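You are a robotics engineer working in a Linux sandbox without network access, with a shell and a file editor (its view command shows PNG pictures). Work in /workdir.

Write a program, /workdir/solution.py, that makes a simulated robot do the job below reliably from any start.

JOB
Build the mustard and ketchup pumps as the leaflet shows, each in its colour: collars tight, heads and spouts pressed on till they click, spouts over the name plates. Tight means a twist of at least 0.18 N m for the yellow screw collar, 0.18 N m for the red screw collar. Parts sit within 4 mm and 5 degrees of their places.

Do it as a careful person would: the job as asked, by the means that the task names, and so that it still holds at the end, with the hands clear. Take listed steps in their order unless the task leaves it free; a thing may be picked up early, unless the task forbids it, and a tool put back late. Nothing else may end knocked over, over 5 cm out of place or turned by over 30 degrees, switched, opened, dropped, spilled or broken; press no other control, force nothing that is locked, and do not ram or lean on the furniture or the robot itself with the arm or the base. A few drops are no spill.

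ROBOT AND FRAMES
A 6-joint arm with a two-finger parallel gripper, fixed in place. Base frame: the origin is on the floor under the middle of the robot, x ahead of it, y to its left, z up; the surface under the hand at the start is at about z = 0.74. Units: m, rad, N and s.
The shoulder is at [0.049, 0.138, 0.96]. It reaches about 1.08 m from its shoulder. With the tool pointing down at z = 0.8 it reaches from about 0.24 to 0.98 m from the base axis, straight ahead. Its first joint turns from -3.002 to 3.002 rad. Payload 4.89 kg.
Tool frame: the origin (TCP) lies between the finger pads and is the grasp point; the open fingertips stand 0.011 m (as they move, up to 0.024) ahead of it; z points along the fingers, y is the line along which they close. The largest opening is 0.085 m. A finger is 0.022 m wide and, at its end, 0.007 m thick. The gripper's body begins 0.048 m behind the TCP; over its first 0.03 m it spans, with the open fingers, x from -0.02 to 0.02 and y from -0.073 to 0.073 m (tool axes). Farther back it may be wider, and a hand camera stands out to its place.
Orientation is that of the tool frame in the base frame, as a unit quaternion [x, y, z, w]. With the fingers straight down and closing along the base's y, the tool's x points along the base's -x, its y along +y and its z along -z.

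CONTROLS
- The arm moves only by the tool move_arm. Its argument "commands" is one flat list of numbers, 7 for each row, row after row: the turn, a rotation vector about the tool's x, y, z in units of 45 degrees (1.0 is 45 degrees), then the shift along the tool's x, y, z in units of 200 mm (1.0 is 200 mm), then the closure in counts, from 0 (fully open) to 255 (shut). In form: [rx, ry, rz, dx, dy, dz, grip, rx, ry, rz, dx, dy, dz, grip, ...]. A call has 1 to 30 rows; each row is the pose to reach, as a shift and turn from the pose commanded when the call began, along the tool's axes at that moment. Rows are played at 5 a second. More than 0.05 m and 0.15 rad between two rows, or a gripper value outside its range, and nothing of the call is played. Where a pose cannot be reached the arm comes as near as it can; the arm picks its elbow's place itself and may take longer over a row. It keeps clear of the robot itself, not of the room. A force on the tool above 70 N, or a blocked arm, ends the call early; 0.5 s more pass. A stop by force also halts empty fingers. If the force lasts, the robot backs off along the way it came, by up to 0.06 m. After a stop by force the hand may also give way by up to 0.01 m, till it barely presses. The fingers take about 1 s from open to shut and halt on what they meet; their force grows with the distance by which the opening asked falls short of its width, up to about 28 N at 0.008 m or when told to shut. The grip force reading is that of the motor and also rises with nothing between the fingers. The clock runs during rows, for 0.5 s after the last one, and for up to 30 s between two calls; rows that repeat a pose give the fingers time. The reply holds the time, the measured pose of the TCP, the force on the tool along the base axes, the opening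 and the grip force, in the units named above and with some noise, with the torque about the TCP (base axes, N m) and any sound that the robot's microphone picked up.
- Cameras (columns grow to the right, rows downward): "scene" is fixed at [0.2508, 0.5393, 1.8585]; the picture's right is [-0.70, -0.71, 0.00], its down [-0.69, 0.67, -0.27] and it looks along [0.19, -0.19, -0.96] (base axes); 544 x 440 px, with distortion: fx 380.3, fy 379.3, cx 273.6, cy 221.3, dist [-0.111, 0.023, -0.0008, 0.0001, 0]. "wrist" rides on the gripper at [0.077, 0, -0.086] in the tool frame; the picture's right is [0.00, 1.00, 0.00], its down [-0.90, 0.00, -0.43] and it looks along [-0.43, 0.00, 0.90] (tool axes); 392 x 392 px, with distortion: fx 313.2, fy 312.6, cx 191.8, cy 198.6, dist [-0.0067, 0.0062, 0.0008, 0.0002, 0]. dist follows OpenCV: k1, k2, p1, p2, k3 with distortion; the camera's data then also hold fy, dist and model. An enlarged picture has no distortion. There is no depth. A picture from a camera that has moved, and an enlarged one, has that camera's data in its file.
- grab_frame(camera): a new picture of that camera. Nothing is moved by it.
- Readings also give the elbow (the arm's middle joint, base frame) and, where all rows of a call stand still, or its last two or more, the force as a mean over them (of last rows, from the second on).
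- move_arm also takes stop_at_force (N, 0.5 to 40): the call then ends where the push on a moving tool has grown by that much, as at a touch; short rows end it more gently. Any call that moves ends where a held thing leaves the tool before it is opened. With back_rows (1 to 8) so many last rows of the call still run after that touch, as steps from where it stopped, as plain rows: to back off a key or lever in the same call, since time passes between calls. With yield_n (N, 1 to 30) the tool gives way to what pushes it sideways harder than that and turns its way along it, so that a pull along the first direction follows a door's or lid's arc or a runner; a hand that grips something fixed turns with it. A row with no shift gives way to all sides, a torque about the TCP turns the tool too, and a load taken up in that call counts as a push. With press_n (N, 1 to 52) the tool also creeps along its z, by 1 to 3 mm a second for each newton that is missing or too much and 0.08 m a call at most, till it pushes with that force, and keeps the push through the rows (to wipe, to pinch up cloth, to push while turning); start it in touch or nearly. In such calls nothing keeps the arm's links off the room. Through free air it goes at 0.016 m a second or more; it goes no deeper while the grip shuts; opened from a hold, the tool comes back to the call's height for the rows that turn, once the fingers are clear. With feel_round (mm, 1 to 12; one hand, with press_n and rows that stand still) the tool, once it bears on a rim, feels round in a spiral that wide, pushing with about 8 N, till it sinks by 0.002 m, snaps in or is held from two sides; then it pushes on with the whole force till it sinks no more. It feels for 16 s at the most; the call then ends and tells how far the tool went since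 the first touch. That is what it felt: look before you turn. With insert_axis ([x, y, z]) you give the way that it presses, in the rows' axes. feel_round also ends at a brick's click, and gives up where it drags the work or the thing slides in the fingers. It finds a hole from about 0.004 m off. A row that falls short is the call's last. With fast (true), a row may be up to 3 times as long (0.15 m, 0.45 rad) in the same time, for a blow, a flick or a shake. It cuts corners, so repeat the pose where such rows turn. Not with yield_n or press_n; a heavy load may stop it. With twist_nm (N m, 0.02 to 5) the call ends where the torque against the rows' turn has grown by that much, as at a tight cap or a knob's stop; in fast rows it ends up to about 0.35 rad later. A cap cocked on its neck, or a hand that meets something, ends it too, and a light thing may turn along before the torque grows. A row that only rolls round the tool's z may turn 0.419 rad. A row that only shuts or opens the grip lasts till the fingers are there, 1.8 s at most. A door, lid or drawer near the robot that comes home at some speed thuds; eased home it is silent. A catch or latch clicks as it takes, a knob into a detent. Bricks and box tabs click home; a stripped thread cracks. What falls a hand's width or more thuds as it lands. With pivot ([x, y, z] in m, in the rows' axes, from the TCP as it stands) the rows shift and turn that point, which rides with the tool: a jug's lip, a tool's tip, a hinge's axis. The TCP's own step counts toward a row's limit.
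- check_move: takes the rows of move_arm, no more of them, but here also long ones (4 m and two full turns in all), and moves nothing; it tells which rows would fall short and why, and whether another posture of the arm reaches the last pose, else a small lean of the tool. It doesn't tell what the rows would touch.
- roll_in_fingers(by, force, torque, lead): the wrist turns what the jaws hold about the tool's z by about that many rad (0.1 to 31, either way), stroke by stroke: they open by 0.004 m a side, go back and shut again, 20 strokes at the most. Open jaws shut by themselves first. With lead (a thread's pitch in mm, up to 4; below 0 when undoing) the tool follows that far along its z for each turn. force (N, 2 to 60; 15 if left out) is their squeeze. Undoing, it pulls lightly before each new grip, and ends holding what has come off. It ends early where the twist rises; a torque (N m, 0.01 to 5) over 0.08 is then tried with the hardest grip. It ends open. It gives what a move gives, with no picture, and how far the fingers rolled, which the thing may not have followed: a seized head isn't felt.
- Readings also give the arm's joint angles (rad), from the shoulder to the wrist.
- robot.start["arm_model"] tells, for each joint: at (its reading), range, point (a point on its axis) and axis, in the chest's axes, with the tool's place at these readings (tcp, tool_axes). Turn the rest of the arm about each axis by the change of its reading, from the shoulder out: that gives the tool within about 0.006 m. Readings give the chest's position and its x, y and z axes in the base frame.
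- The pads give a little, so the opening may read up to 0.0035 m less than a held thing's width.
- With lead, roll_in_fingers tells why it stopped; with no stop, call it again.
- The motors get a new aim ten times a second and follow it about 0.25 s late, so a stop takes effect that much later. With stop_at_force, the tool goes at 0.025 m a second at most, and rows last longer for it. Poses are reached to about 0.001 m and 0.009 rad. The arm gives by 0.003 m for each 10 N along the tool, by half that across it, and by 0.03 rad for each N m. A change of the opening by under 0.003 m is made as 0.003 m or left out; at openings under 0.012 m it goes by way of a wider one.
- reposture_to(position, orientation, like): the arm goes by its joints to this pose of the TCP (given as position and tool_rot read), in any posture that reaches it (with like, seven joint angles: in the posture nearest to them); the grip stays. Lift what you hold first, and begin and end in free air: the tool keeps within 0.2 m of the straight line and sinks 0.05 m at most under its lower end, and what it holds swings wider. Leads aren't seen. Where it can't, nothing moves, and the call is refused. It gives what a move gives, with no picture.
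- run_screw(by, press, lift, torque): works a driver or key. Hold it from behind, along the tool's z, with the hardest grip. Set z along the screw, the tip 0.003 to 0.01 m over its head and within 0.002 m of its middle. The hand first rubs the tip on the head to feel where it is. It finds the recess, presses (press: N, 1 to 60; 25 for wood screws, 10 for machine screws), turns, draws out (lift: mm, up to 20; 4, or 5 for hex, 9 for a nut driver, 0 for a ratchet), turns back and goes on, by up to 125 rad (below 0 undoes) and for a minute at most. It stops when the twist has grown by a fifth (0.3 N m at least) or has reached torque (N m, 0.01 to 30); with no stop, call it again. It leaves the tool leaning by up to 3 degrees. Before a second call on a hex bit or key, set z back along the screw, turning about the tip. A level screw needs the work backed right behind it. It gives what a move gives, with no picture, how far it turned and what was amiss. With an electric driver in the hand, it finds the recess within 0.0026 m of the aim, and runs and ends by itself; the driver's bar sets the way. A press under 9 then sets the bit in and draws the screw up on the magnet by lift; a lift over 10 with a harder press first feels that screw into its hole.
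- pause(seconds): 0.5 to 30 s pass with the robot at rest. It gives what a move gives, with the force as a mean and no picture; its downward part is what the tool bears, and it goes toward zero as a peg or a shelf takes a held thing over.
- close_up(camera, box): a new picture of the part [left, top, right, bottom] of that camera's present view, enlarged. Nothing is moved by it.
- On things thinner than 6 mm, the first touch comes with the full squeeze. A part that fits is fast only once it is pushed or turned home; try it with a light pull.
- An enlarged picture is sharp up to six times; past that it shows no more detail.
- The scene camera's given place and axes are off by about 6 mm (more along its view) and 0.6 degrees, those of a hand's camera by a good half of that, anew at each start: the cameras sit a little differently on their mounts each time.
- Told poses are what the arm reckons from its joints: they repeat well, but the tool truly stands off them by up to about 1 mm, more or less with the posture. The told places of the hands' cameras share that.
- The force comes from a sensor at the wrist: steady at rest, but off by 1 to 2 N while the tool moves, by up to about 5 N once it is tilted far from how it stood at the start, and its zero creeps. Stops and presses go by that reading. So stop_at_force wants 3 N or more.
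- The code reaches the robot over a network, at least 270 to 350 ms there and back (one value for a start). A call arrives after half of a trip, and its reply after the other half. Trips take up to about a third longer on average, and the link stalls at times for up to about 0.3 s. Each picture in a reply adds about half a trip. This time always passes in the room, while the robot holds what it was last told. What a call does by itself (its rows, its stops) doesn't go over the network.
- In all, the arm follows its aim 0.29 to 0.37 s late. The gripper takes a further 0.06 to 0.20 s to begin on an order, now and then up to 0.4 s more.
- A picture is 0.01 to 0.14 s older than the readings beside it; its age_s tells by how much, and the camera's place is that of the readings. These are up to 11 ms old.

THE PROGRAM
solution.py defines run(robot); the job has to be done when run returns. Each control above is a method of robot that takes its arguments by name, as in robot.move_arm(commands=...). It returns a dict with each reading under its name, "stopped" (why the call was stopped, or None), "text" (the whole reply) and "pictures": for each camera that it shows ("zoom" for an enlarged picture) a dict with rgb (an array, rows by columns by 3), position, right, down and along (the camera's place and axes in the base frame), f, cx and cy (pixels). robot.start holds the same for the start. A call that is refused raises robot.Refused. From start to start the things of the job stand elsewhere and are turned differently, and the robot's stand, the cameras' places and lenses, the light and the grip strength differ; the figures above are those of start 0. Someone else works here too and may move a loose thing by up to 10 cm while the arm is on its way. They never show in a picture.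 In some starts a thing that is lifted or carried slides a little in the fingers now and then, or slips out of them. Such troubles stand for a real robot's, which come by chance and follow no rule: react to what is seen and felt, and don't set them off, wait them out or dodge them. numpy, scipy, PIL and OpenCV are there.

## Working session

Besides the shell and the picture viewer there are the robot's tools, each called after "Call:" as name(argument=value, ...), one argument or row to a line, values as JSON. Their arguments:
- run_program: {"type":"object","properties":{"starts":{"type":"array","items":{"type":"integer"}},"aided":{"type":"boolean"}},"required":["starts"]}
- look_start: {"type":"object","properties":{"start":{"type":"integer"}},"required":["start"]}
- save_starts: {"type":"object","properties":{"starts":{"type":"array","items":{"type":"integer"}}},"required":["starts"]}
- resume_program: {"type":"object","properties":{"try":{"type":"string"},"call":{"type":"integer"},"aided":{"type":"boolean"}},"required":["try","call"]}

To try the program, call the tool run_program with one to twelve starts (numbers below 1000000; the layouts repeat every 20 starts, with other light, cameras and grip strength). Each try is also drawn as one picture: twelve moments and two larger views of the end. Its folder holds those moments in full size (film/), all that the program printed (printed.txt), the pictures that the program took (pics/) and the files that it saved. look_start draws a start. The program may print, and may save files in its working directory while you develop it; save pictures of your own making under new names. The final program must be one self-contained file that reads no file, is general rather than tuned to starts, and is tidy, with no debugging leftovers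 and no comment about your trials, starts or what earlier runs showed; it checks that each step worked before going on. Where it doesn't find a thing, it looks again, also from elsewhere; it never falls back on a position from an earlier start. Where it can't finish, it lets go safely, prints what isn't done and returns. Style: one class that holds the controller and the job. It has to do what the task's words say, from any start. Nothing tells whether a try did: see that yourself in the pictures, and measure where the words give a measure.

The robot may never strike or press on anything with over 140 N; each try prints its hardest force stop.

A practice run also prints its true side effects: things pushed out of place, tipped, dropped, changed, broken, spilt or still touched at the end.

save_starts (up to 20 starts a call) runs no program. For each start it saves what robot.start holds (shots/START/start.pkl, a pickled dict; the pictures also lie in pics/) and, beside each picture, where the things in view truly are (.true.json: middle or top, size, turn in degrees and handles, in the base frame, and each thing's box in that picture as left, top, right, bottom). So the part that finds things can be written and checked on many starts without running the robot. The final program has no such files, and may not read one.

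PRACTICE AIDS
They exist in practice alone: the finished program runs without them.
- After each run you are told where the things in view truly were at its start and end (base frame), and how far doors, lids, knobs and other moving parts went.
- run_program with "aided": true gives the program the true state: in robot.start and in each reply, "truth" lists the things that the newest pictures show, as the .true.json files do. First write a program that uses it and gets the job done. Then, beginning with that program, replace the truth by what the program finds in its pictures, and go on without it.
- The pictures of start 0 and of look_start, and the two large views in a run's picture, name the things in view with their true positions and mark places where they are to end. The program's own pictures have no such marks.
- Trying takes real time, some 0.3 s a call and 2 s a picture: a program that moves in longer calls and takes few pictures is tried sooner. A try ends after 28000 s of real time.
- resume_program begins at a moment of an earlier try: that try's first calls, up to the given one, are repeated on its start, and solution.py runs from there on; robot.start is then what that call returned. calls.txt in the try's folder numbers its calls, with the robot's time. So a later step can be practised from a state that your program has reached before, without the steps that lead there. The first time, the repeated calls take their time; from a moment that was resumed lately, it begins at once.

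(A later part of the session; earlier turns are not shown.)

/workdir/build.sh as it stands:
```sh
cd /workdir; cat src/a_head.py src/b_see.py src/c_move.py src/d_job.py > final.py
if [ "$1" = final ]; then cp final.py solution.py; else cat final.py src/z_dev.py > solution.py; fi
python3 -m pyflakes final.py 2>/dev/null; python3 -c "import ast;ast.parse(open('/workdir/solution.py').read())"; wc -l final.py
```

```bash
cd /workdir; cat src/d_job.py; cat plantest.py
```

```text
    # ------------------------------------------------------------------------------ finding

    def sweep(self, round_):
        """Pictures of the whole table from above; every round looks from other places."""
        turn, shift = ((0, 0), (60, 0.12), (-60, -0.12))[round_]
        views = []
        for row, x in enumerate((0.46, 0.72, 0.98)):
            for y in (-0.3, 0.02, 0.34, 0.66)[::-1 if row % 2 else 1]:
                target = np.array([x - abs(shift) / 2, y + shift, TABLE])
                views.append(self.look_at(target, turn, 78, 0.51, TABLE + 0.33))
        return [view for view in views if view]

    def detect(self, kind, colour, views, area=WORK_AREA):
        if kind in BLOCK_HOLES:
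            return self.find_in_block(kind, colour, views)
        return self.find(kind, colour, views, area)

    def locate(self, kind, colour, sweeps):
        """Adds a thing to the known ones, sweeping the table again while it is not found."""
        while (frame := self.detect(kind, colour, sum(sweeps, []))) is None:
            if len(sweeps) == 3:
                raise RuntimeError(f"the {colour or ''} {kind} was not found")
            sweeps.append(self.sweep(len(sweeps)))
        self.things.append(SimpleNamespace(kind=kind, colour=colour, pose=frame, lost=False))
        return self.things[-1]

    def calibrate(self, stand):
        """Finds how the camera sits on its mount, from views of the stand from all round."""
        views = [self.look_at(self.middle(stand), turn, pitch, distance, TABLE + 0.2, stand)
                 for turn, pitch, distance in ((-130, 65, 0.33), (-55, 80, 0.29), (0, 48, 0.34),
                                               (65, 65, 0.36), (135, 65, 0.31))]
        views = [view for view in views if view]
        for _ in range(3):
            if self.fit(stand, views, (5, 5, 0, 0, 0, 1.5), mount_spread=(4, 4, 8, 0.4, 0.4, 0.4)) > 0.65:
                return
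        raise RuntimeError('the camera could not be calibrated on the stand')

    def survey(self):
        """Finds every thing of the job."""
        self.move(self.raised(self.tool, TABLE + 0.36))
        sweeps = [self.sweep(0)]
        self.table = self.outline_table(sweeps[0])
        stand = self.locate('stand', None, sweeps)
        leaflet = self.locate('leaflet', None, sweeps)
        self.calibrate(stand)
        self.fit(leaflet, sweeps[0], (10, 10, 0, 0, 0, 1))
        for pump in self.pumps.values():
            pump['stand'] = stand
        for kind in ('block', 'well', 'barrel'):
            for _ in COLOURS:
                self.locate(kind, None, sweeps)
        for kind in ('plate', 'collar', 'head', 'plunger', 'spout'):
            for colour in COLOURS:
                self.locate(kind, colour, sweeps)

    def confirm(self, thing, view, shift=3):
        """Tells whether a picture shows a thing where it is believed; if so, refines its pose."""
        before = thing.pose
        lean = 1.5 if thing.kind in BLOCK_HOLES else 0.2
        match = self.fit(thing, [view], (shift, shift, 0.3, lean, lean, 3 if SHAPES[thing.kind].period else 0))
        if match > 0.4 and self.paint_match(thing, [view]) > 0.3:
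            return True
        thing.pose = before
        return False

    def search(self, thing):
        """Finds a thing again that is not where it was: nearby first, then all over the table."""
        near = self.middle(thing) * (1, 1, 0) + TABLE * UP
        self.things = [other for other in self.things if other is not thing]
        area = (*(near[:2] - 0.2), *(near[:2] + 0.2))
        views = []
        for turn in (0, 70, -70):
            views += filter(None, [self.look_at(near, turn, 78, 0.42, TABLE + 0.25)])
            frame = self.detect(thing.kind, thing.colour, views, area) if views else None
            if frame is not None:
                break
        else:
            frame = self.locate(thing.kind, thing.colour, [self.sweep(0)]).pose
            self.things.pop()
        thing.pose, thing.lost = frame, False
        self.things.append(thing)

    # ------------------------------------------------------------------------------ planning

    def seat(self, kind, colour):
        """Where a part belongs, going by what it is put on."""
        pump, plan = self.pumps[colour], STEPS[kind]
        parent = pump[plan.parent]
        side = -1 if colour == 'yellow' else 1
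        x, y, _ = carried(parent.pose, plan.mouth[None] * (side, 1, 1))[0]
        yaw = yaw_of(pump['stand'].pose)
        if SHAPES[parent.kind].period:
            twist = (yaw_of(parent.pose) - yaw + np.pi / 2) % np.pi - np.pi / 2
            yaw += twist / 2 if kind == 'spout' else twist
        return pose((x, y, plan.seat), (0, 0, yaw))

    def effort(self, tools, room):
        """The cost of working at some poses: tilt, turning of the wrist and want of room."""
        tilt = angle_between(tools[:, :3, 2], -UP)
        roll = arm_at(tools).roll
        cost = ((tilt / (30 * DEG)) ** 2 + 4 * (1 - room.clip(max=0.02) / 0.02) ** 2
                + 0.05 * np.abs(roll - arm_at(self.tool[None]).roll) + 0.04 * roll ** 2)
        return np.where(room > 2.5 * MM, cost, np.inf)

    def landing(self, part, hold, colour):
        """The cost and the turn of the easiest way to bring a part, so held, to its seat."""
        plan = STEPS[part.kind]
        seat = self.seat(part.kind, colour)
        yaws = np.arange(0, 2 * np.pi - 0.01, SHAPES[part.kind].period or 15 * DEG)
        tools = np.array([seat @ yawed(yaw) @ hold.tool for yaw in yaws])
        poised = lifted(tools, plan.stroke)
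        room = np.min([self.clearance(poses, hold.width + 14 * MM, close_to=self.pumps[colour].values())
                       for poses in (tools, backed(tools, 0.04), poised, backed(poised, 0.06))], axis=0)
        cost = self.effort(tools, room)
        return cost.min(), yaws[cost.argmin()]

    def choose_hold(self, part, colour):
        """The grip with which a part is most easily both taken and put in."""
        options = []
        supports = [part] + [thing for thing in self.things if thing.kind == 'block']
        for rank, (point, width, depth, angles) in enumerate(GRIPS[part.kind]):
            centre = pose(np.array(point) * MM)
            forward = pose((0, 0, depth * MM - finger_reach(width * MM)))
            holds = np.array([centre @ yawed(angle * DEG) @ DOWNWARD @ pitched(tilt * DEG) @ forward
                              for angle in angles for tilt in range(-60, 61, 10)])
            tools = part.pose @ holds
            possible = ((tools[:, 2, 2] < -np.cos(52 * DEG)) & (np.abs(tools[:, 2, 1]) < 0.2)
                        & arm_at(tools).in_reach & arm_at(lifted(tools, 0.05)).in_reach)
            holds, tools = holds[possible], tools[possible]
            if not len(holds):
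                continue
            room = np.min([self.clearance(backed(tools, way), (width + 20) * MM, close_to=supports)
                           for way in (0, 0.03, 0.09)], axis=0)
            sight = angle_between((holds @ self.mount)[:, :3, 3] - centre[:3, 3], UP)
            costs = self.effort(tools, room) + 0.3 * rank + (1 - sight / (30 * DEG)).clip(0)
            options += [SimpleNamespace(cost=cost, tool=hold, width=width * MM, centre=centre[:3, 3])
                        for cost, hold in zip(costs, holds) if cost < np.inf]
        best, least = None, np.inf
        for hold in sorted(options, key=lambda hold: hold.cost):
            if hold.cost + 0.2 > least:
                break
            total = hold.cost + self.landing(part, hold, colour)[0]
            if total < least:
                best, least = hold, total
        if best is None:
            raise RuntimeError(f'the {part.kind} cannot be reached')
        return best

    # ------------------------------------------------------------------------------ the job

    def pick(self, part, colour):
        """Takes a part and lifts it clear."""
        hold = self.choose_hold(part, colour)
        self.set_grip(hold.width + 20 * MM)
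        self.travel(backed(part.pose @ hold.tool, 0.09))
        if not self.confirm(part, self.photo()):
            part.lost = True
            raise RuntimeError(f'the {part.kind} has been moved')
        self.move(backed(part.pose @ hold.tool, 0.045))
        if self.move(part.pose @ hold.tool, force=8)['stopped']:
            raise RuntimeError(f'the fingers met something at the {part.kind}')
        if not self.confirm(part, self.photo(part), shift=1.5):
            part.lost = True
            raise RuntimeError(f'the {part.kind} has been moved')
        miss = inverse(self.tool) @ part.pose @ hold.tool
        if np.linalg.norm(miss[:3, 3]) > 1.2 * MM:
            self.move(part.pose @ hold.tool, force=8)
        self.set_grip(0)
        if abs(self.opening - hold.width + 1 * MM) > 4 * MM:
            self.set_grip(hold.width + 20 * MM)
            raise RuntimeError(f'the fingers did not close on the {part.kind}')
        self.held, self.hold = part, hold
        self.move(lifted(self.tool, 0.045))

    def measure_hold(self, view):
        """Finds how the part sits in the fingers."""
        part = self.held
        pivot = self.tool.copy()
        pivot[:3, 3] = carried(part.pose, self.hold.centre[None])[0]
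        for spread in ((1.5, 0.7, 1.5, 0.5, 2, 0.7), (5, 1, 5, 1, 8, 1.5)):
            part.pose = self.tool @ inverse(self.hold.tool)
            if self.fit(part, [view], spread, pivot) > 0.5:
                self.hold.tool = inverse(part.pose) @ self.tool
                return
        raise RuntimeError(f'the {part.kind} is not seen in the fingers')

    def insert(self, colour, offset):
        """Brings the held part over its seat and lowers it; tells whether it went home."""
        part, plan = self.held, STEPS[self.held.kind]
        parent = self.pumps[colour][plan.parent]
        cost, yaw = self.landing(part, self.hold, colour)
        if cost == np.inf:
            raise RuntimeError(f'there is no room to put the {part.kind} in')

        def seated():
            return pose((*offset, 0)) @ self.seat(part.kind, colour) @ yawed(yaw) @ self.hold.tool

        self.travel(backed(lifted(seated(), plan.stroke), 0.06))
        view = self.photo(part, parent)
        self.measure_hold(view)
        if not self.confirm(parent, view, shift=1.5):
            raise RuntimeError(f'the {parent.kind} is not seen in its place')
        self.settle(lifted(seated(), plan.stroke))
        self.move(lifted(seated(), -4 * MM), force=8)
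        if plan.click and part.pose[2, 3] < plan.seat + 9 * MM:
            self.move(lifted(seated(), -12 * MM), force=26)
        self.move(self.tool)
        if part.pose[2, 3] < plan.seat + 2.5 * MM:
            return True
        self.move(lifted(seated(), plan.stroke))
        return False

    def release(self):
        part, self.held = self.held, None
        self.set_grip(self.hold.width + 14 * MM)
        self.move(backed(self.tool, 0.08))
        return part

    def height_error(self, part, seat):
        """Looks at a part just put in and tells how far above a seat it is."""
        if self.fit(part, [self.photo(part)], (0.8, 0.8, 2.5, 1, 1, 2 if SHAPES[part.kind].period else 0)) < 0.4:
            part.lost = True
            raise RuntimeError(f'the {part.kind} is not seen in its place')
        return part.pose[2, 3] - seat

    def fit_part(self, part, colour):
        """Takes a part from where it is and puts it in its place."""
        self.pick(part, colour)
        offsets = [(0, 0), (0, 0)] + [(size * np.cos(a), size * np.sin(a)) for size in (1.2 * MM, 2.2 * MM)
                                      for a in np.arange(4) * np.pi / 2]
        if not any(self.insert(colour, offset) for offset in offsets):
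            raise RuntimeError(f'the {part.kind} did not go in')
        self.release()
        if self.height_error(part, STEPS[part.kind].seat) > 3 * MM:
            raise RuntimeError(f'the {part.kind} is not down on its seat')

    def tighten(self, collar, colour):
        """Screws a collar down till it is tight."""
        (point, width, depth, angles), = GRIPS['collar']
        pump = self.pumps[colour]
        for _ in range(4):
            neck = self.seat('barrel', colour)
            neck[2, 3] = collar.pose[2, 3] + point[2] * MM - depth * MM + finger_reach(width * MM)
            tools = np.array([neck @ yawed(angle * DEG) @ DOWNWARD for angle in angles])
            room = np.min([self.clearance(tools @ yawed(turn), 66 * MM, close_to=[collar, *pump.values()])
                           for turn in np.linspace(0, 2.6, 8)], axis=0)
            cost = self.effort(tools, room) + 10 * (arm_at(tools).roll > 0.2)
            if cost.min() == np.inf:
                raise RuntimeError('there is no room to turn the collar')
            tool = tools[cost.argmin()]
            self.set_grip(64 * MM)
            self.travel(backed(tool, 0.06))
            self.move(tool, force=8)
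            self.settle(tool)
            reply = self.note(self.robot.roll_in_fingers(by=16, force=15, torque=TIGHT_TWIST, lead=THREAD_PITCH))
            self.aim, self.aperture = self.tool, 64 * MM
            self.move(backed(self.tool, 0.08))
            collar.pose[2, 3] = TIGHT_COLLAR_SEAT + 2 * MM
            down = self.height_error(collar, TIGHT_COLLAR_SEAT) < 2.5 * MM
            if down and 'rose to the torque' in reply['text']:
                return
        raise RuntimeError('the collar did not tighten')

    def back_off(self):
        """Lets go of what is held and lifts the hand."""
        if self.held:
            self.release()
        self.move(backed(self.tool, 0.05))

    def do_step(self, kind, colour):
        """One step of the leaflet for one pump, tried again after whatever goes wrong."""
        built = [part for pump in self.pumps.values() for part in pump.values()]
        loose = [thing for thing in self.things if thing.kind == kind and thing.colour in (None, colour)
                 and not any(thing is part for part in built)]
        part = max(loose, key=lambda thing: thing.pose[1, 3])
        for _ in range(6):
            try:
                if part.lost:
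                    self.search(part)
                self.fit_part(part, colour)
                if kind == 'collar':
                    self.tighten(part, colour)
                self.pumps[colour][kind] = part
                return
            except RuntimeError as trouble:
                print(f'{colour} {kind}: {trouble}; trying again')
                self.back_off()
        raise RuntimeError(f'the {colour} {kind} could not be fitted')

    def run(self):
        try:
            self.survey()
            for kind in STEPS:
                for colour in COLOURS:
                    self.do_step(kind, colour)
            print('Both pumps are built.')
        except RuntimeError as trouble:
            left = [f'{colour} {kind}' for kind in STEPS for colour in COLOURS if kind not in self.pumps[colour]]
            print(f"Stopped: {trouble}. Not done: {', '.join(left)}.")
        self.move(self.raised(self.tool, TABLE + 0.3))


def run(robot):
    PumpBuilder(robot).run()
# offline: plan every step of the 20 layouts from the true places, with a fake robot
import sys,time,pickle,json
exec(open('final.py').read())
from base import ik
np.set_printoptions(precision=2,suppress=True,linewidth=200)
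def tpose(t):
    T=pose((t['centre'][0],t['centre'][1],t['foot_top_z'][0]),(0,0,t['yaw']*DEG))
    return T@pose((0,0.024,0)) if 'spout' in t['name'] else T
class Fake(PumpBuilder):
    def play(s,poses,**o):
        assert arm_at(poses).in_reach.all(),'unreachable'
        steps=inverse(np.concatenate([s.tool[None],poses[:-1]]))@poses
        assert np.linalg.norm(turn_of(steps),axis=1).max()<0.15 and np.linalg.norm(steps[:,:3,3],axis=1).max()<0.05 and len(poses)<=30
        s.rows+=len(poses); s.calls+=1
        s.tool=s.aim=poses[-1]; s.opening=s.aperture or s.w
        if s.held: s.held.pose=s.tool@inverse(s.hold.tool)
        return dict(stopped=None)
    def photo(s,*a): return 1
    def confirm(s,*a,**k): return True
    def measure_hold(s,v): pass
    def height_error(s,p,z): p.pose=lifted(p.pose,z-p.pose[2,3]); return 0
    def choose_hold(s,p,c):
        t=time.time(); h=super().choose_hold(p,c); s.w=h.width; T=p.pose@h.tool; l=s.landing(p,h,c)[0]
        s.out+=f' {p.kind[:4]}:{angle_between(T[:3,2],-UP)/DEG:.0f}°'+('*' if h.centre[1] else '')+(f'({h.cost:.1f}+{l:.1f})' if h.cost+l>3 else ''); return h
    def tighten(s,c,col): c.pose[2,3]=TIGHT_COLLAR_SEAT
    def back_off(s): raise
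for S in map(int,sys.argv[1:]):
    d=pickle.load(open(f'shots/{S}/start.pkl','rb')); b=Fake(SimpleNamespace(start=d)); b.rows=b.calls=0; b.out=''; th={}
    for c in ('scene','wrist'):
        for t in json.load(open(f'shots/{S}/pics/000_{c}.true.json'))['things']: th[(t['name'],tuple(t['centre']))]=t
    def add(k,c,T): b.things.append(SimpleNamespace(kind=k,colour=c,pose=T,lost=False)); return b.things[-1]
    for t in th.values():
        k=t['name'].split()[-1]; c=t['name'].split()[0]; c=c if c in COLOURS else None
        if k!='block': add(k,c,tpose(t))
        if k=='plunger': add('block',None,lifted(tpose(t),-0.006))
    st=[t for t in b.things if t.kind=='stand'][0]
    if not any(t.kind=='leaflet' for t in b.things): add('leaflet',None,pose(({1:.893,2:.899,7:1.083,8:1.045,11:1.039,17:.926,19:1.034}.get(S,max(.88,st.pose[0,3]+.27)),st.pose[1,3]-.02,TABLE),(0,0,-np.pi/2)))
    for p in b.pumps.values(): p['stand']=st
    t0=time.time(); th=b.things; b.things=[]; b.move(b.raised(b.tool,TABLE+.36)); n=len(b.sweep(0)); b.things=th
    try:
        for k in STEPS:
            for c in COLOURS:
                if any(t.kind==k and t.colour in(None,c) for t in b.things): b.do_step(k,c)
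    except Exception as e: b.out+=' FAIL '+repr(e)
    print(S,n,b.calls,b.rows,f'{time.time()-t0:.0f}s',b.out,flush=True)
```

```bash
cd /workdir; sh build.sh
```

```text
1078 final.py
```

Call:
run_program(
  starts=[0,1,8,13],
  aided=true,
)

```text
start 0: the program ran to its end; ended at 246 s after 127 calls; force stops 0; side effects: none; picture: runs/015_start0/film.png
truly, at the start (base frame, m): pump stand middle [0.541, 0.315, 0.771], turned -178.0 degrees; sauce well middle [0.585, 0.481, 0.787], turned -82.0 degrees; yellow pump plate middle [0.372, 0.731, 0.755], turned 85.0 degrees; pump barrel middle [0.395, 0.526, 0.799], turned -110.0 degrees; yellow plunger middle [0.72, 0.525, 0.822], turned -102.0 degrees; sauce well middle [0.524, 0.16, 0.787], turned -71.0 degrees; red pump plate middle [0.457, -0.126, 0.755], turned 81.0 degrees; pump barrel middle [0.697, 0.317, 0.799], turned -55.0 degrees; red plunger middle [0.693, 0.076, 0.822], turned -101.0 degrees; yellow screw collar middle [0.709, 0.701, 0.752], turned -114.0 degrees; yellow pump head middle [0.627, 0.567, 0.753], turned 128.0 degrees; yellow spout middle [0.712, 0.609, 0.788], turned -102.0 degrees; red screw collar middle [0.517, 0.037, 0.752], turned 117.0 degrees; red spout middle [0.653, 0.003, 0.788], turned -101.0 degrees; drying block middle [0.693, 0.076, 0.757], turned -101.0 degrees; pump leaflet middle [0.895, 0.297, 0.873], turned -91.0 degrees
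truly, at the end (base frame, m): pump stand middle [0.541, 0.315, 0.771], turned -178.0 degrees; sauce well middle [0.585, 0.481, 0.787], turned -82.0 degrees; yellow pump plate middle [0.372, 0.731, 0.755], turned 85.0 degrees; pump barrel middle [0.395, 0.526, 0.799], turned -110.0 degrees; yellow plunger middle [0.72, 0.525, 0.822], turned -102.0 degrees; sauce well middle [0.524, 0.16, 0.787], turned -71.0 degrees; pump barrel middle [0.697, 0.317, 0.799], turned -55.0 degrees; yellow screw collar middle [0.709, 0.701, 0.752], turned -114.0 degrees; yellow pump head middle [0.627, 0.567, 0.753], turned 128.0 degrees; yellow spout middle [0.712, 0.609, 0.788], turned -102.0 degrees; red screw collar middle [0.517, 0.037, 0.752], turned 117.0 degrees; red pump head middle [0.669, -0.112, 0.753], turned 57.0 degrees; drying block middle [0.72, 0.525, 0.757], turned -102.0 degrees; pump leaflet middle [0.895, 0.297, 0.873], turned -91.0 degrees
Stopped: the red plunger was not found. Not done: yellow well, red well, yellow plate, red plate, yellow barrel, red barrel, yellow plunger, red plunger, yellow collar, red collar, yellow head, red head, yellow spout, red spout.

start 1: the program ran to its end; ended at 1449 s after 783 calls; force stops 0; side effects: sp collar0 on the floor; picture: runs/015_start1/film.png
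truly, at the start (base frame, m): pump stand middle [0.608, 0.219, 0.771], turned 0.0 degrees; sauce well middle [0.58, 0.471, 0.787], turned -171.0 degrees; yellow pump plate middle [0.445, 0.497, 0.755], turned 7.0 degrees; pump barrel middle [0.897, 0.414, 0.799], turned 104.0 degrees; yellow plunger middle [0.717, 0.5, 0.822], turned -122.0 degrees; sauce well middle [0.558, 0.056, 0.787], turned 92.0 degrees; red pump plate middle [0.636, -0.25, 0.755], turned 4.0 degrees; pump barrel middle [0.416, -0.045, 0.799], turned -76.0 degrees; red plunger middle [0.68, -0.018, 0.822], turned -76.0 degrees; yellow screw collar middle [0.775, 0.671, 0.752], turned 23.0 degrees; yellow pump head middle [0.62, 0.702, 0.753], turned 128.0 degrees; yellow spout middle [0.739, 0.58, 0.788], turned -122.0 degrees; red screw collar middle [0.554, -0.178, 0.752], turned 8.0 degrees; red pump head middle [0.745, -0.204, 0.753], turned 16.0 degrees; red spout middle [0.676, -0.101, 0.788], turned -76.0 degrees; drying block middle [0.68, -0.018, 0.757], turned -76.0 degrees
truly, at the end (base frame, m): pump stand middle [0.608, 0.219, 0.771], turned 0.0 degrees; sauce well middle [0.556, 0.245, 0.797], turned -180.0 degrees; yellow pump plate middle [0.555, 0.246, 0.852], turned 0.0 degrees; pump barrel middle [0.555, 0.266, 0.818], turned 104.0 degrees; yellow plunger middle [0.555, 0.266, 0.839], turned -135.0 degrees; sauce well middle [0.66, 0.244, 0.797], turned 180.0 degrees; red pump plate middle [0.659, 0.244, 0.852], turned 0.0 degrees; pump barrel middle [0.659, 0.263, 0.818], turned -32.0 degrees; red plunger middle [0.66, 0.263, 0.839], turned -45.0 degrees; yellow screw collar middle [-0.664, 0.495, 0.012], turned -73.0 degrees; yellow pump head middle [0.62, 0.702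, 0.753], turned 128.0 degrees; yellow spout middle [0.739, 0.58, 0.788], turned -122.0 degrees; red screw collar middle [0.554, -0.178, 0.752], turned 8.0 degrees; red pump head middle [0.745, -0.204, 0.753], turned 16.0 degrees; red spout middle [0.676, -0.101, 0.788], turned -76.0 degrees; drying block middle [0.717, 0.5, 0.757], turned -122.0 degrees
yellow collar: the plunger is not seen in its place; trying again
yellow collar: the collar has been moved; trying again
yellow collar: the yellow collar was not found; trying again
yellow collar: the yellow collar was not found; trying again
yellow collar: the yellow collar was not found; trying again
yellow collar: the yellow collar was not found; trying again
Stopped: the yellow collar could not be fitted. Not done: yellow collar, red collar, yellow head, red head, yellow spout, red spout.

start 8: the program ran to its end; ended at 274 s after 146 calls; force stops 0; side effects: none; picture: runs/015_start8/film.png
truly, at the start (base frame, m): pump stand middle [0.794, 0.187, 0.771], turned -143.0 degrees; sauce well middle [0.569, 0.343, 0.787], turned 170.0 degrees; yellow pump plate middle [0.856, 0.699, 0.755], turned 111.0 degrees; pump barrel middle [0.751, 0.463, 0.799], turned -140.0 degrees; yellow plunger middle [0.846, 0.475, 0.822], turned -86.0 degrees; sauce well middle [0.525, 0.005, 0.787], turned -17.0 degrees; red pump plate middle [0.647, -0.048, 0.755], turned -6.0 degrees; pump barrel middle [0.964, -0.052, 0.799], turned -167.0 degrees; red plunger middle [0.824, -0.083, 0.822], turned -83.0 degrees; yellow screw collar middle [0.548, 0.456, 0.752], turned -5.0 degrees; yellow pump head middle [0.652, 0.411, 0.753], turned 106.0 degrees; yellow spout middle [0.816, 0.553, 0.788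], turned -86.0 degrees; red screw collar middle [0.614, -0.197, 0.752], turned 72.0 degrees; red pump head middle [0.563, 0.099, 0.753], turned -175.0 degrees; red spout middle [0.809, -0.166, 0.788], turned -83.0 degrees
truly, at the end (base frame, m): pump stand middle [0.794, 0.187, 0.771], turned -143.0 degrees; sauce well middle [0.85, 0.199, 0.797], turned 37.0 degrees; yellow pump plate middle [0.856, 0.699, 0.755], turned 111.0 degrees; pump barrel middle [0.751, 0.463, 0.799], turned -140.0 degrees; yellow plunger middle [0.846, 0.475, 0.822], turned -86.0 degrees; sauce well middle [0.768, 0.136, 0.797], turned 37.0 degrees; red pump plate middle [0.647, -0.048, 0.755], turned -6.0 degrees; pump barrel middle [0.964, -0.052, 0.799], turned -167.0 degrees; red plunger middle [0.824, -0.083, 0.822], turned -83.0 degrees; yellow screw collar middle [0.548, 0.456, 0.752], turned -5.0 degrees; yellow pump head middle [0.652, 0.411, 0.753], turned 106.0 degrees; yellow spout middle [0.816, 0.553, 0.788], turned -86.0 degrees; red screw collar middle [0.614, -0.197, 0.752], turned 72.0 degrees; red pump head middle [0.563, 0.099, 0.753], turned -175.0 degrees; red spout middle [0.809, -0.166, 0.788], turned -83.0 degrees
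yellow plate: the plate cannot be reached; trying again
yellow plate: the plate cannot be reached; trying again
yellow plate: the plate cannot be reached; trying again
yellow plate: the plate cannot be reached; trying again
yellow plate: the plate cannot be reached; trying again
yellow plate: the plate cannot be reached; trying again
Stopped: the yellow plate could not be fitted. Not done: yellow plate, red plate, yellow barrel, red barrel, yellow plunger, red plunger, yellow collar, red collar, yellow head, red head, yellow spout, red spout.

start 13: the program ran to its end; ended at 4 s after 3 calls; force stops 0; side effects: none; picture: runs/015_start13/film.png
truly, at the start (base frame, m): pump stand middle [0.567, 0.277, 0.771], turned 178.0 degrees; sauce well middle [0.497, 0.452, 0.787], turned -120.0 degrees; yellow pump plate middle [0.622, 0.453, 0.755], turned 176.0 degrees; pump barrel middle [0.743, 0.326, 0.799], turned -165.0 degrees; yellow plunger middle [0.826, 0.504, 0.822], turned -80.0 degrees; sauce well middle [0.52, 0.08, 0.787], turned -162.0 degrees; red pump plate middle [0.644, 0.027, 0.755], turned 125.0 degrees; pump barrel middle [0.875, 0.035, 0.799], turned 3.0 degrees; red plunger middle [0.788, 0.043, 0.822], turned -95.0 degrees; yellow screw collar middle [0.515, 0.73, 0.752], turned 170.0 degrees; yellow pump head middle [0.524, 0.572, 0.753], turned 157.0 degrees; yellow spout middle [0.788, 0.579, 0.788], turned -80.0 degrees; red screw collar middle [0.751, -0.144, 0.752], turned -94.0 degrees; red pump head middle [0.552, -0.109, 0.753], turned 91.0 degrees; red spout middle [0.757, -0.035, 0.788], turned -95.0 degrees
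truly, at the end (base frame, m): pump stand middle [0.567, 0.277, 0.771], turned 178.0 degrees; sauce well middle [0.497, 0.452, 0.787], turned -120.0 degrees; yellow pump plate middle [0.622, 0.453, 0.755], turned 176.0 degrees; pump barrel middle [0.743, 0.326, 0.799], turned -165.0 degrees; yellow plunger middle [0.826, 0.504, 0.822], turned -80.0 degrees; sauce well middle [0.52, 0.08, 0.787], turned -162.0 degrees; red pump plate middle [0.644, 0.027, 0.755], turned 125.0 degrees; pump barrel middle [0.875, 0.035, 0.799], turned 3.0 degrees; red plunger middle [0.788, 0.043, 0.822], turned -95.0 degrees; yellow screw collar middle [0.515, 0.73, 0.752], turned 170.0 degrees; yellow pump head middle [0.524, 0.572, 0.753], turned 157.0 degrees; yellow spout middle [0.788, 0.579, 0.788], turned -80.0 degrees; red screw collar middle [0.751, -0.144, 0.752], turned -94.0 degrees; red pump head middle [0.552, -0.109, 0.753], turned 91.0 degrees; red spout middle [0.757, -0.035, 0.788], turned -95.0 degrees
Stopped: the arm did not get there (None). Not done: yellow well, red well, yellow plate, red plate, yellow barrel, red barrel, yellow plunger, red plunger, yellow collar, red collar, yellow head, red head, yellow spout, red spout.
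```

```bash
cd /workdir; cat runs/015_start1/log.txt | cut -c1-220; cat runs/015_start13/log.txt
```

```text
[37 54s 46r]  detect stand None 12 [0.26] (array([0.61, 0.22, 0.74]), 'truth_err [-2.75 -1.17  0.  ] yaw -0.4 tilt 0.0/0')
[37 54s 58r]  detect leaflet None 12 [0.2, 0.17, 0.13] (array([0.89, 0.11, 0.74]), 'truth_err [-1.41 -1.76 -1.  ] yaw -0.2 tilt 0.0/0')
[52 96s 84r]   fit stand v13 m=0.87 paint=0.79  d [2.33 1.78 0.  ] [0.   0.   0.27] truth_err [-0.43  0.61  0.  ] yaw -0.2 tilt 0.0/0 [-0.81  3.67 -3.36  0.14  0.17 -0.31]
[52 96s 85r]   fit leaflet v1 m=0.45 paint=0.84  d [2.08 2.03 0.  ] [0.   0.   0.05] truth_err [ 0.67  0.27 -1.  ] yaw -0.1 tilt 0.0/0 
[52 96s 87r]  detect block None 12 [0.32, 0.32, 0.03] (array([0.72, 0.5 , 0.74]), 'truth_err [-1.02 -0.04  0.  ] yaw -0.3 tilt 0.0/0')
[52 96s 91r]  detect block None 12 [0.32, 0.03, 0.02] (array([ 0.68, -0.02,  0.74]), 'truth_err [-0.75  1.27  0.  ] yaw -0.1 tilt 0.0/0')
[52 96s 95r]  detect well None 12 [0.44, 0.43, 0.03] (array([0.58, 0.47, 0.74]), 'truth_err [-0.01  0.89  0.5 ] yaw -0.1 tilt 0.0/0')
[52 96s 99r]  detect well None 12 [0.43, 0.03, 0.03] (array([0.56, 0.06, 0.74]), 'truth_err [-1.    0.41  0.5 ] yaw -0.3 tilt 0.0/0')
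[52 96s 104r]  detect barrel None 12 [0.23, 0.17, 0.05] (array([0.9 , 0.42, 0.74]), 'truth_err [-0.53  1.16  0.5 ] yaw 0.0 tilt 0.0/0')
[52 96s 109r]  detect barrel None 12 [0.17, 0.05, 0.03] (array([ 0.41, -0.04,  0.74]), 'truth_err [-1.07  1.6   0.5 ] yaw 0.0 tilt 0.0/0')
[52 96s 120r]  detect plate yellow 12 [0.48, 0.07, 0.06] (array([0.45, 0.5 , 0.74]), 'truth_err [ 0.01 -0.17 -1.  ] yaw 0.2 tilt 0.0/0')
[52 96s 127r]  detect plate red 12 [0.27, 0.04, 0.03] (array([ 0.64, -0.25,  0.74]), 'truth_err [-1.    1.02 -1.  ] yaw -0.6 tilt 0.0/0')
[52 96s 131r]  detect collar yellow 12 [0.17, 0.05] (array([0.77, 0.67, 0.74]), 'truth_err [-1.17  0.58  0.  ] yaw -0.0 tilt 0.0/0')
[52 96s 135r]  detect collar red 12 [0.31, 0.03] (array([ 0.55, -0.18,  0.74]), 'truth_err [-0.22  0.38  0.  ] yaw 0.0 tilt 0.0/0')
[52 96s 141r]  detect head yellow 12 [0.46, 0.1, 0.11] (array([0.62, 0.7 , 0.74]), 'truth_err [-0.6  0.7  0. ] yaw -0.0 tilt 0.0/0')
[52 96s 147r]  detect head red 12 [0.32, 0.11, 0.1] (array([ 0.74, -0.2 ,  0.74]), 'truth_err [-0.99  0.41  0.  ] yaw -0.0 tilt 0.0/0')
[52 96s 148r]  detect plunger yellow 12 [0.3] (array([0.72, 0.5 , 0.75]), 'truth_err [-1.07  0.12 -1.  ] yaw 0.0 tilt 0.5/0')
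[52 96s 150r]  detect plunger red 12 [0.29] (array([ 0.68, -0.02,  0.75]), 'truth_err [-0.67  1.61 -1.  ] yaw -0.0 tilt 0.4/0')
[52 96s 151r]  detect spout yellow 12 [0.12, 0.13] None
[88 185s 201r]  detect spout yellow 24 [0.19, 0.21] (array([0.76, 0.57, 0.75]), 'truth_err [ 0.57  2.84 -1.49] yaw -5.3 tilt 1.5/2')
[88 185s 203r]  detect spout red 24 [0.21, 0.27] (array([ 0.7 , -0.09,  0.75]), 'truth_err [-1.5   0.81 -1.35] yaw 0.4 tilt 0.9/2')
[88 185s 203r] STEP well yellow
[88 185s 204r]  hold cost 0.93 centre [ 0.  0. 85.] tilt 0 roll -1.18 at [0.58, 0.472, 0.834]
[93 198s 210r]   fit well v30 m=0.78 paint=0.90  d [ 0.37  0.67 -0.05] [ 0.   -0.    0.07] truth_err [0.35 1.56 0.45] yaw -0.0 tilt 0.0/0 
[97 205s 215r]   fit well v31 m=0.73 paint=0.89  d [-0.32  0.81  0.07] [-0.   -0.    0.02] truth_err [0.03 2.37 0.52] yaw 0.0 tilt 0.0/0 
[105 218s 225r]   fit well v32 m=0.75 paint=0.92 hand d [0.22 0.12 0.49] [ 0.03 -0.24 -0.05] truth_err [-0.63  1.84 -0.34] yaw 0.6 tilt 0.5/0 
[105 218s 226r]   fit stand v32 m=0.92 paint=0.81  d [ 0.54 -0.03  0.05] [-0.07 -0.06  0.04] truth_err [0.08 0.63 0.05] yaw -0.1 tilt 0.1/0 
[109 227s 235r]    reply move_arm stopped: stopped in row 14: the force on the tool changed by as much as was asked; the commanded pose now lies on the row's line, as far along as the tool got heard: None F [0.3, 0.8, 1.
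[110 228s 237r]  insert True [0 0] dz -0.0 w 55.9
[114 233s 240r]   fit well v33 m=0.76 paint=0.94  d [-0.05 -0.23 -0.16] [ 0.2  -0.11  0.1 ] truth_err [0.16 1.58 0.3 ] yaw -0.2 tilt 0.4/0 
[114 233s 240r] STEP well red
[114 233s 240r]  hold cost 0.88 centre [ 0.  0. 85.] tilt 0 roll -0.19 at [0.557, 0.056, 0.834]
[120 242s 245r]   fit well v34 m=0.82 paint=0.75  d [ 0.6  -0.01 -0.1 ] [-0.    0.05 -0.08] truth_err [-0.37  0.4   0.4 ] yaw -0.4 tilt 0.0/0 
[124 249s 249r]   fit well v35 m=0.78 paint=0.70  d [0.59 0.   0.12] [ 0.   -0.03  0.12] truth_err [0.19 0.4  0.52] yaw -0.3 tilt 0.0/0 
[131 262s 260r]   fit well v36 m=0.73 paint=0.92 hand d [-1.44  0.19  0.43] [ 0.   -0.17  0.17] truth_err [-0.24  1.62  0.12] yaw 0.4 tilt 0.3/0 
[131 262s 260r]   fit stand v36 m=0.92 paint=0.84  d [-0.34 -0.18  0.13] [-0.04  0.03 -0.02] truth_err [-0.24  0.46  0.18] yaw -0.1 tilt 0.1/0 
[133 268s 266r]    reply move_arm stopped: stopped in row 14: the force on the tool changed by as much as was asked; the commanded pose now lies on the row's line, as far along as the tool got heard: None F [0.2, -0.2, 0
[134 270s 268r]  insert True [0 0] dz 0.2 w 55.9
[138 274s 271r]   fit well v37 m=0.77 paint=0.96  d [ 0.07 -0.11 -0.2 ] [0.1  0.2  0.01] truth_err [-0.05  1.02  0.51] yaw -0.1 tilt 0.2/0 
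[138 274s 271r] STEP plate yellow
[138 274s 272r]  hold cost 0.10 centre [ 0.  0. 13.] tilt 0 roll -1.00 at [0.445, 0.497, 0.768]
[143 282s 277r]   fit plate v38 m=0.66 paint=0.89  d [ 0.32  0.88 -0.07] [0.01 0.01 0.02] truth_err [ 0.33  0.7  -1.07] yaw 0.3 tilt 0.0/0 
[147 289s 281r]   fit plate v39 m=0.75 paint=0.94  d [0.16 0.55 0.16] [0.03 0.01 0.06] truth_err [ 0.49  1.25 -0.91] yaw 0.3 tilt 0.0/0 
[153 300s 291r]   fit plate v40 m=0.71 paint=0.89 hand d [-0.01  0.23  0.07] [-0.03  0.17  0.06] truth_err [-0.29  1.01 -0.37] yaw -0.1 tilt 0.2/0 
[153 300s 292r]   fit well v40 m=0.61 paint=0.83  d [ 0.08 -0.17  0.  ] [0.   0.   0.02] truth_err [0.24 1.41 0.3 ] yaw -0.2 tilt 0.4/0 
[156 306s 296r]    reply move_arm stopped: stopped in row 5: the force on the tool changed by as much as was asked; the commanded pose now lies on the row's line, as far along as the tool got heard: None F [-0.1, 0.1, 1.
[157 307s 297r]  insert True [0 0] dz 0.3 w 58.0
[161 311s 301r]   fit plate v41 m=0.68 paint=0.69  d [-0.68 -0.13  0.96] [ 0.29 -0.17 -0.01] truth_err [-0.01 -0.19  0.29] yaw -0.2 tilt 0.3/0 
[161 311s 301r] STEP plate red
[161 311s 302r]  hold cost 0.29 centre [ 0.  0. 13.] tilt 0 roll -2.25 at [0.635, -0.249, 0.768]
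[166 321s 308r]   fit plate v42 m=0.68 paint=0.79  d [ 0.66 -0.42  0.  ] [ 0.02 -0.01  0.2 ] truth_err [-0.34  0.6  -1.  ] yaw -0.4 tilt 0.0/0 
[170 327s 314r]   fit plate v43 m=0.75 paint=0.87  d [0.01 0.9  0.08] [ 0.01  0.   -0.11] truth_err [-0.33  1.5  -0.92] yaw -0.5 tilt 0.0/0 
[177 342s 326r]   fit plate v44 m=0.71 paint=0.80 hand d [ 0.04  0.28 -0.22] [ 0.05 -0.06 -0.23] truth_err [-0.24  0.78 -0.48] yaw -0.2 tilt 0.2/0 
[177 342s 327r]   fit well v44 m=0.67 paint=0.88  d [-0.21 -0.18  0.  ] [ 0.01 -0.01  0.05] truth_err [-0.27  0.84  0.51] yaw -0.0 tilt 0.2/0 
[181 349s 334r]    reply move_arm stopped: stopped in row 5: the force on the tool changed by as much as was asked; the commanded pose now lies on the row's line, as far along as the tool got heard: None F [0.4, -0.4, 1.
[182 350s 335r]  insert True [0 0] dz 0.6 w 58.0
[186 354s 340r]   fit plate v45 m=0.66 paint=0.82  d [ 0.09 -0.01 -0.64] [ 0.49 -0.07  0.19] truth_err [-0.16  1.22 -1.03] yaw 0.1 tilt 0.6/0 
[186 354s 340r] STEP barrel yellow
[186 354s 340r]  hold cost 0.32 centre [  0.    0.  113.5] tilt 10 roll 0.33 at [0.893, 0.415, 0.872]
[192 365s 348r]   fit barrel v46 m=0.69 paint=0.70  d [ 0.46 -0.36  0.  ] [ 0.01 -0.    0.  ] truth_err [-0.08  0.78  0.5 ] yaw -0.0 tilt 0.0/0 
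[196 372s 352r]   fit barrel v47 m=0.74 paint=0.70  d [ 0.9 -0.1  0.1] [0.03 0.   0.  ] truth_err [0.82 0.65 0.6 ] yaw 0.0 tilt 0.0/0 
[203 384s 365r]   fit barrel v48 m=0.74 paint=0.87 hand d [ 0.33  0.31 -1.  ] [ 0.54  0.05 -0.19] truth_err [1.06 0.81 0.48] yaw 0.0 tilt 0.7/1 
[203 384s 365r]   fit plate v48 m=0.60 paint=0.83  d [-0.45  0.36 -0.01] [0.   0.02 0.02] truth_err [-0.46  0.17  0.28] yaw -0.1 tilt 0.3/0 
[207 396s 380r]    reply move_arm stopped: stopped in row 25: the force on the tool changed by as much as was asked; the commanded pose now lies on the row's line, as far along as the tool got heard: None F [0.3, 0.1, 1.
[208 397s 382r]  insert True [0 0] dz 0.4 w 31.7
[212 401s 386r]   fit barrel v49 m=0.87 paint=0.74  d [-0.1   0.09 -0.03] [-0.24 -0.25  0.  ] truth_err [0.49 0.94 0.86] yaw -0.0 tilt 0.4/0 
[212 401s 386r] STEP barrel red
[212 401s 386r]  hold cost 0.11 centre [  0.    0.  113.5] tilt 0 roll 0.28 at [0.415, -0.043, 0.872]
[216 408s 391r]   fit barrel v50 m=0.66 paint=0.59  d [ 0.43 -1.05  0.01] [ 0.03 -0.01 -0.  ] truth_err [-0.65  0.52  0.51] yaw 0.0 tilt 0.0/0 
[220 414s 394r]   fit barrel v51 m=0.77 paint=0.55  d [ 0.74 -0.41  0.07] [ 0.   -0.01  0.  ] truth_err [0.08 0.11 0.57] yaw -0.0 tilt 0.0/0 
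[226 426s 405r]   fit barrel v52 m=0.78 paint=0.91 hand d [-0.69  0.3  -0.47] [ 0.61 -0.48  0.  ] truth_err [0.39 0.09 0.34] yaw 0.0 tilt 1.1/1 
[226 426s 405r]   fit plate v52 m=0.67 paint=0.86  d [ 0.01 -0.8  -0.09] [ 0.07  0.02 -0.36] truth_err [-0.15  0.41 -1.11] yaw -0.3 tilt 0.7/0 
[228 434s 414r]    reply move_arm stopped: stopped in row 25: the force on the tool changed by as much as was asked; the commanded pose now lies on the row's line, as far along as the tool got heard: None F [0.0, 0.1, 1.
[229 436s 416r]  insert True [0 0] dz 0.8 w 32.5
[233 440s 421r]   fit barrel v53 m=0.93 paint=0.78  d [-0.12  0.06 -0.25] [-0.17 -0.27 -0.  ] truth_err [0.77 0.18 1.09] yaw -0.0 tilt 0.3/0 
[233 440s 421r] STEP plunger yellow
[233 440s 421r]  hold cost 1.01 centre [  0.   0. 138.] tilt 1 roll 0.26 at [0.717, 0.5, 0.895]
[237 447s 425r]   fit plunger v54 m=0.62 paint=0.67  d [-0.46  0.16 -0.01] [-0.01  0.44  0.  ] truth_err [-0.96  0.29 -1.02] yaw -0.0 tilt 0.9/0 
[241 454s 430r]   fit plunger v55 m=0.71 paint=0.72  d [ 1.33 -0.36  0.01] [-0.18 -0.26 -0.  ] truth_err [ 0.02  0.16 -1.  ] yaw 0.0 tilt 0.7/0 
[247 465s 441r]   fit plunger v56 m=0.66 paint=0.68 hand d [-0.58  0.49 -0.46] [ 0.04 -1.01 -0.  ] truth_err [ 1.18  0.9  -1.13] yaw -0.0 tilt 1.2/1 
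[247 465s 441r]   fit barrel v56 m=0.82 paint=0.53  d [-0.37 -0.08 -0.01] [-0.   -0.02 -0.  ] truth_err [0.1  0.86 0.85] yaw -0.0 tilt 0.4/0 
[251 476s 457r]    reply move_arm stopped: stopped in row 26: the force on the tool changed by as much as was asked; the commanded pose now lies on the row's line, as far along as the tool got heard: None F [0.3, -0.1, 1
[252 478s 459r]  insert True [0 0] dz 0.4 w 9.9
[256 482s 463r]   fit plunger v57 m=0.66 paint=0.00  d [-0.01  0.02  0.03] [-0.08  0.01 -0.  ] truth_err [ 0.76  0.76 -0.62] yaw -0.0 tilt 0.2/0 
[256 482s 463r] STEP plunger red
[256 482s 464r]  hold cost 1.01 centre [  0.   0. 138.] tilt 0 roll 0.30 at [0.68, -0.017, 0.895]
[260 489s 468r]   fit plunger v58 m=0.61 paint=0.42  d [-0.02 -0.47 -0.  ] [ 0.13  0.18 -0.  ] truth_err [-0.46  0.97 -1.01] yaw 0.0 tilt 0.6/0 
[264 495s 472r]   fit plunger v59 m=0.69 paint=0.51  d [ 0.67 -0.39  0.02] [-0.07 -0.04 -0.  ] truth_err [ 0.16  0.66 -0.99] yaw -0.0 tilt 0.6/0 
[270 505s 481r]   fit plunger v60 m=0.66 paint=0.60 hand d [-0.12  0.53 -0.06] [-0.09 -0.44 -0.  ] truth_err [0.56 0.08 0.07] yaw -0.0 tilt 0.8/1 
[270 505s 481r]   fit barrel v60 m=0.88 paint=0.72  d [-0.45  0.19 -0.  ] [-0.01 -0.02 -0.  ] truth_err [0.3  0.38 1.08] yaw 0.0 tilt 0.3/0 
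[274 517s 495r]    reply move_arm stopped: stopped in row 26: the force on the tool changed by as much as was asked; the commanded pose now lies on the row's line, as far along as the tool got heard: None F [0.4, -0.1, 1
[275 518s 498r]  insert True [0 0] dz 0.7 w 9.9
[279 522s 502r]   fit plunger v61 m=0.64 paint=0.00  d [-0.01 -0.02  0.  ] [ 0.15 -0.03  0.  ] truth_err [-0.05  0.72 -0.34] yaw 0.0 tilt 0.2/0 
[279 522s 502r] STEP collar yellow
[279 522s 502r]  hold cost 1.00 centre [ 0.  0. 13.] tilt 20 roll 0.10 at [0.769, 0.669, 0.767]
[284 532s 508r]   fit collar v62 m=0.66 paint=0.87  d [1.41 0.09 0.02] [ 0.02 -0.05 -0.  ] truth_err [0.23 0.66 0.02] yaw -0.0 tilt 0.0/0 
[288 540s 512r]   fit collar v63 m=0.53 paint=0.85  d [0.32 0.58 0.2 ] [ 0.02 -0.03  0.  ] truth_err [0.54 1.23 0.22] yaw -0.0 tilt 0.1/0 
[294 552s 524r]   fit collar v64 m=0.71 paint=0.89 hand d [-0.41  0.89 -0.41] [ 0.1  -0.4  -0.07] truth_err [-0.06  1.32  1.1 ] yaw 0.0 tilt 0.4/0 
[294 552s 525r]   fit plunger v64 m=0.57 paint=0.00  d [-0.06  0.06 -0.  ] [-0.17 -0.16  0.  ] truth_err [ 0.5   1.04 -0.62] yaw -0.0 tilt 0.4/0 
[294 552s 525r] TROUBLE RuntimeError: the plunger is not seen in its place
[295 554s 526r]    reply move_arm stopped: None heard: thud F [0.1, 1.3, 1.1] p [0.53, 0.2601, 1.0076] w 0.058 
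[296 556s 527r]    reply move_arm stopped: None heard: thud, thud F [0.7, 0.6, 0.8] p [0.5034, 0.2531, 1.0821] w 0.058 
[297 557s 543r]  hold cost 2.38 centre [ 0.  0. 13.] tilt 40 roll -0.01 at [0.526, 0.26, 1.005]
[301 577s 553r]   fit collar v65 m=0.20 paint=0.01  d [-1.52 -2.78 -0.04] [ 0.01 -0.01  0.  ] truth_err [1197.42 -235.46  981.06] yaw -0.0 tilt 0.4/180 
[301 577s 553r] TROUBLE RuntimeError: the collar has been moved
[305 583s 557r]  detect collar yellow 1 [] None
[308 589s 560r]  detect collar yellow 2 [] None
[312 597s 565r]  detect collar yellow 3 [] None
[348 655s 608r]  detect collar yellow 12 [] None
[384 717s 657r]  detect collar yellow 24 [] None
[421 786s 730r]  detect collar yellow 36 [] None
[421 786s 730r] TROUBLE RuntimeError: the yellow collar was not found
[425 800s 742r]  detect collar yellow 1 [] None
[428 806s 749r]  detect collar yellow 2 [] None
[432 814s 758r]  detect collar yellow 3 [] None
[468 870s 808r]  detect collar yellow 12 [] None
[504 934s 847r]  detect collar yellow 24 [] None
[541 1000s 920r]  detect collar yellow 36 [] None
[541 1000s 920r] TROUBLE RuntimeError: the yellow collar was not found
[545 1016s 931r]  detect collar yellow 1 [] None
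[548 1022s 936r]  detect collar yellow 2 [] None
[552 1030s 943r]  detect collar yellow 3 [] None
[588 1087s 987r]  detect collar yellow 12 [] None
[624 1150s 1025r]  detect collar yellow 24 [] None
[661 1218s 1070r]  detect collar yellow 36 [] None
[661 1218s 1070r] TROUBLE RuntimeError: the yellow collar was not found
[665 1234s 1076r]  detect collar yellow 1 [] None
[668 1239s 1079r]  detect collar yellow 2 [] None
[672 1248s 1083r]  detect collar yellow 3 [] None
[708 1306s 1126r]  detect collar yellow 12 [] None
[744 1369s 1180r]  detect collar yellow 24 [] None
[781 1437s 1239r]  detect collar yellow 36 [] None
[781 1437s 1239r] TROUBLE RuntimeError: the yellow collar was not found
[783 1448s 1243r] END
[2 3s 2r]    reply move_arm stopped: None heard: None F [-0.2, 0.7, 0.0] p [0.2113, 0.3576, 1.1131] w 0.0853 OUT
[3 4s 3r] END
```

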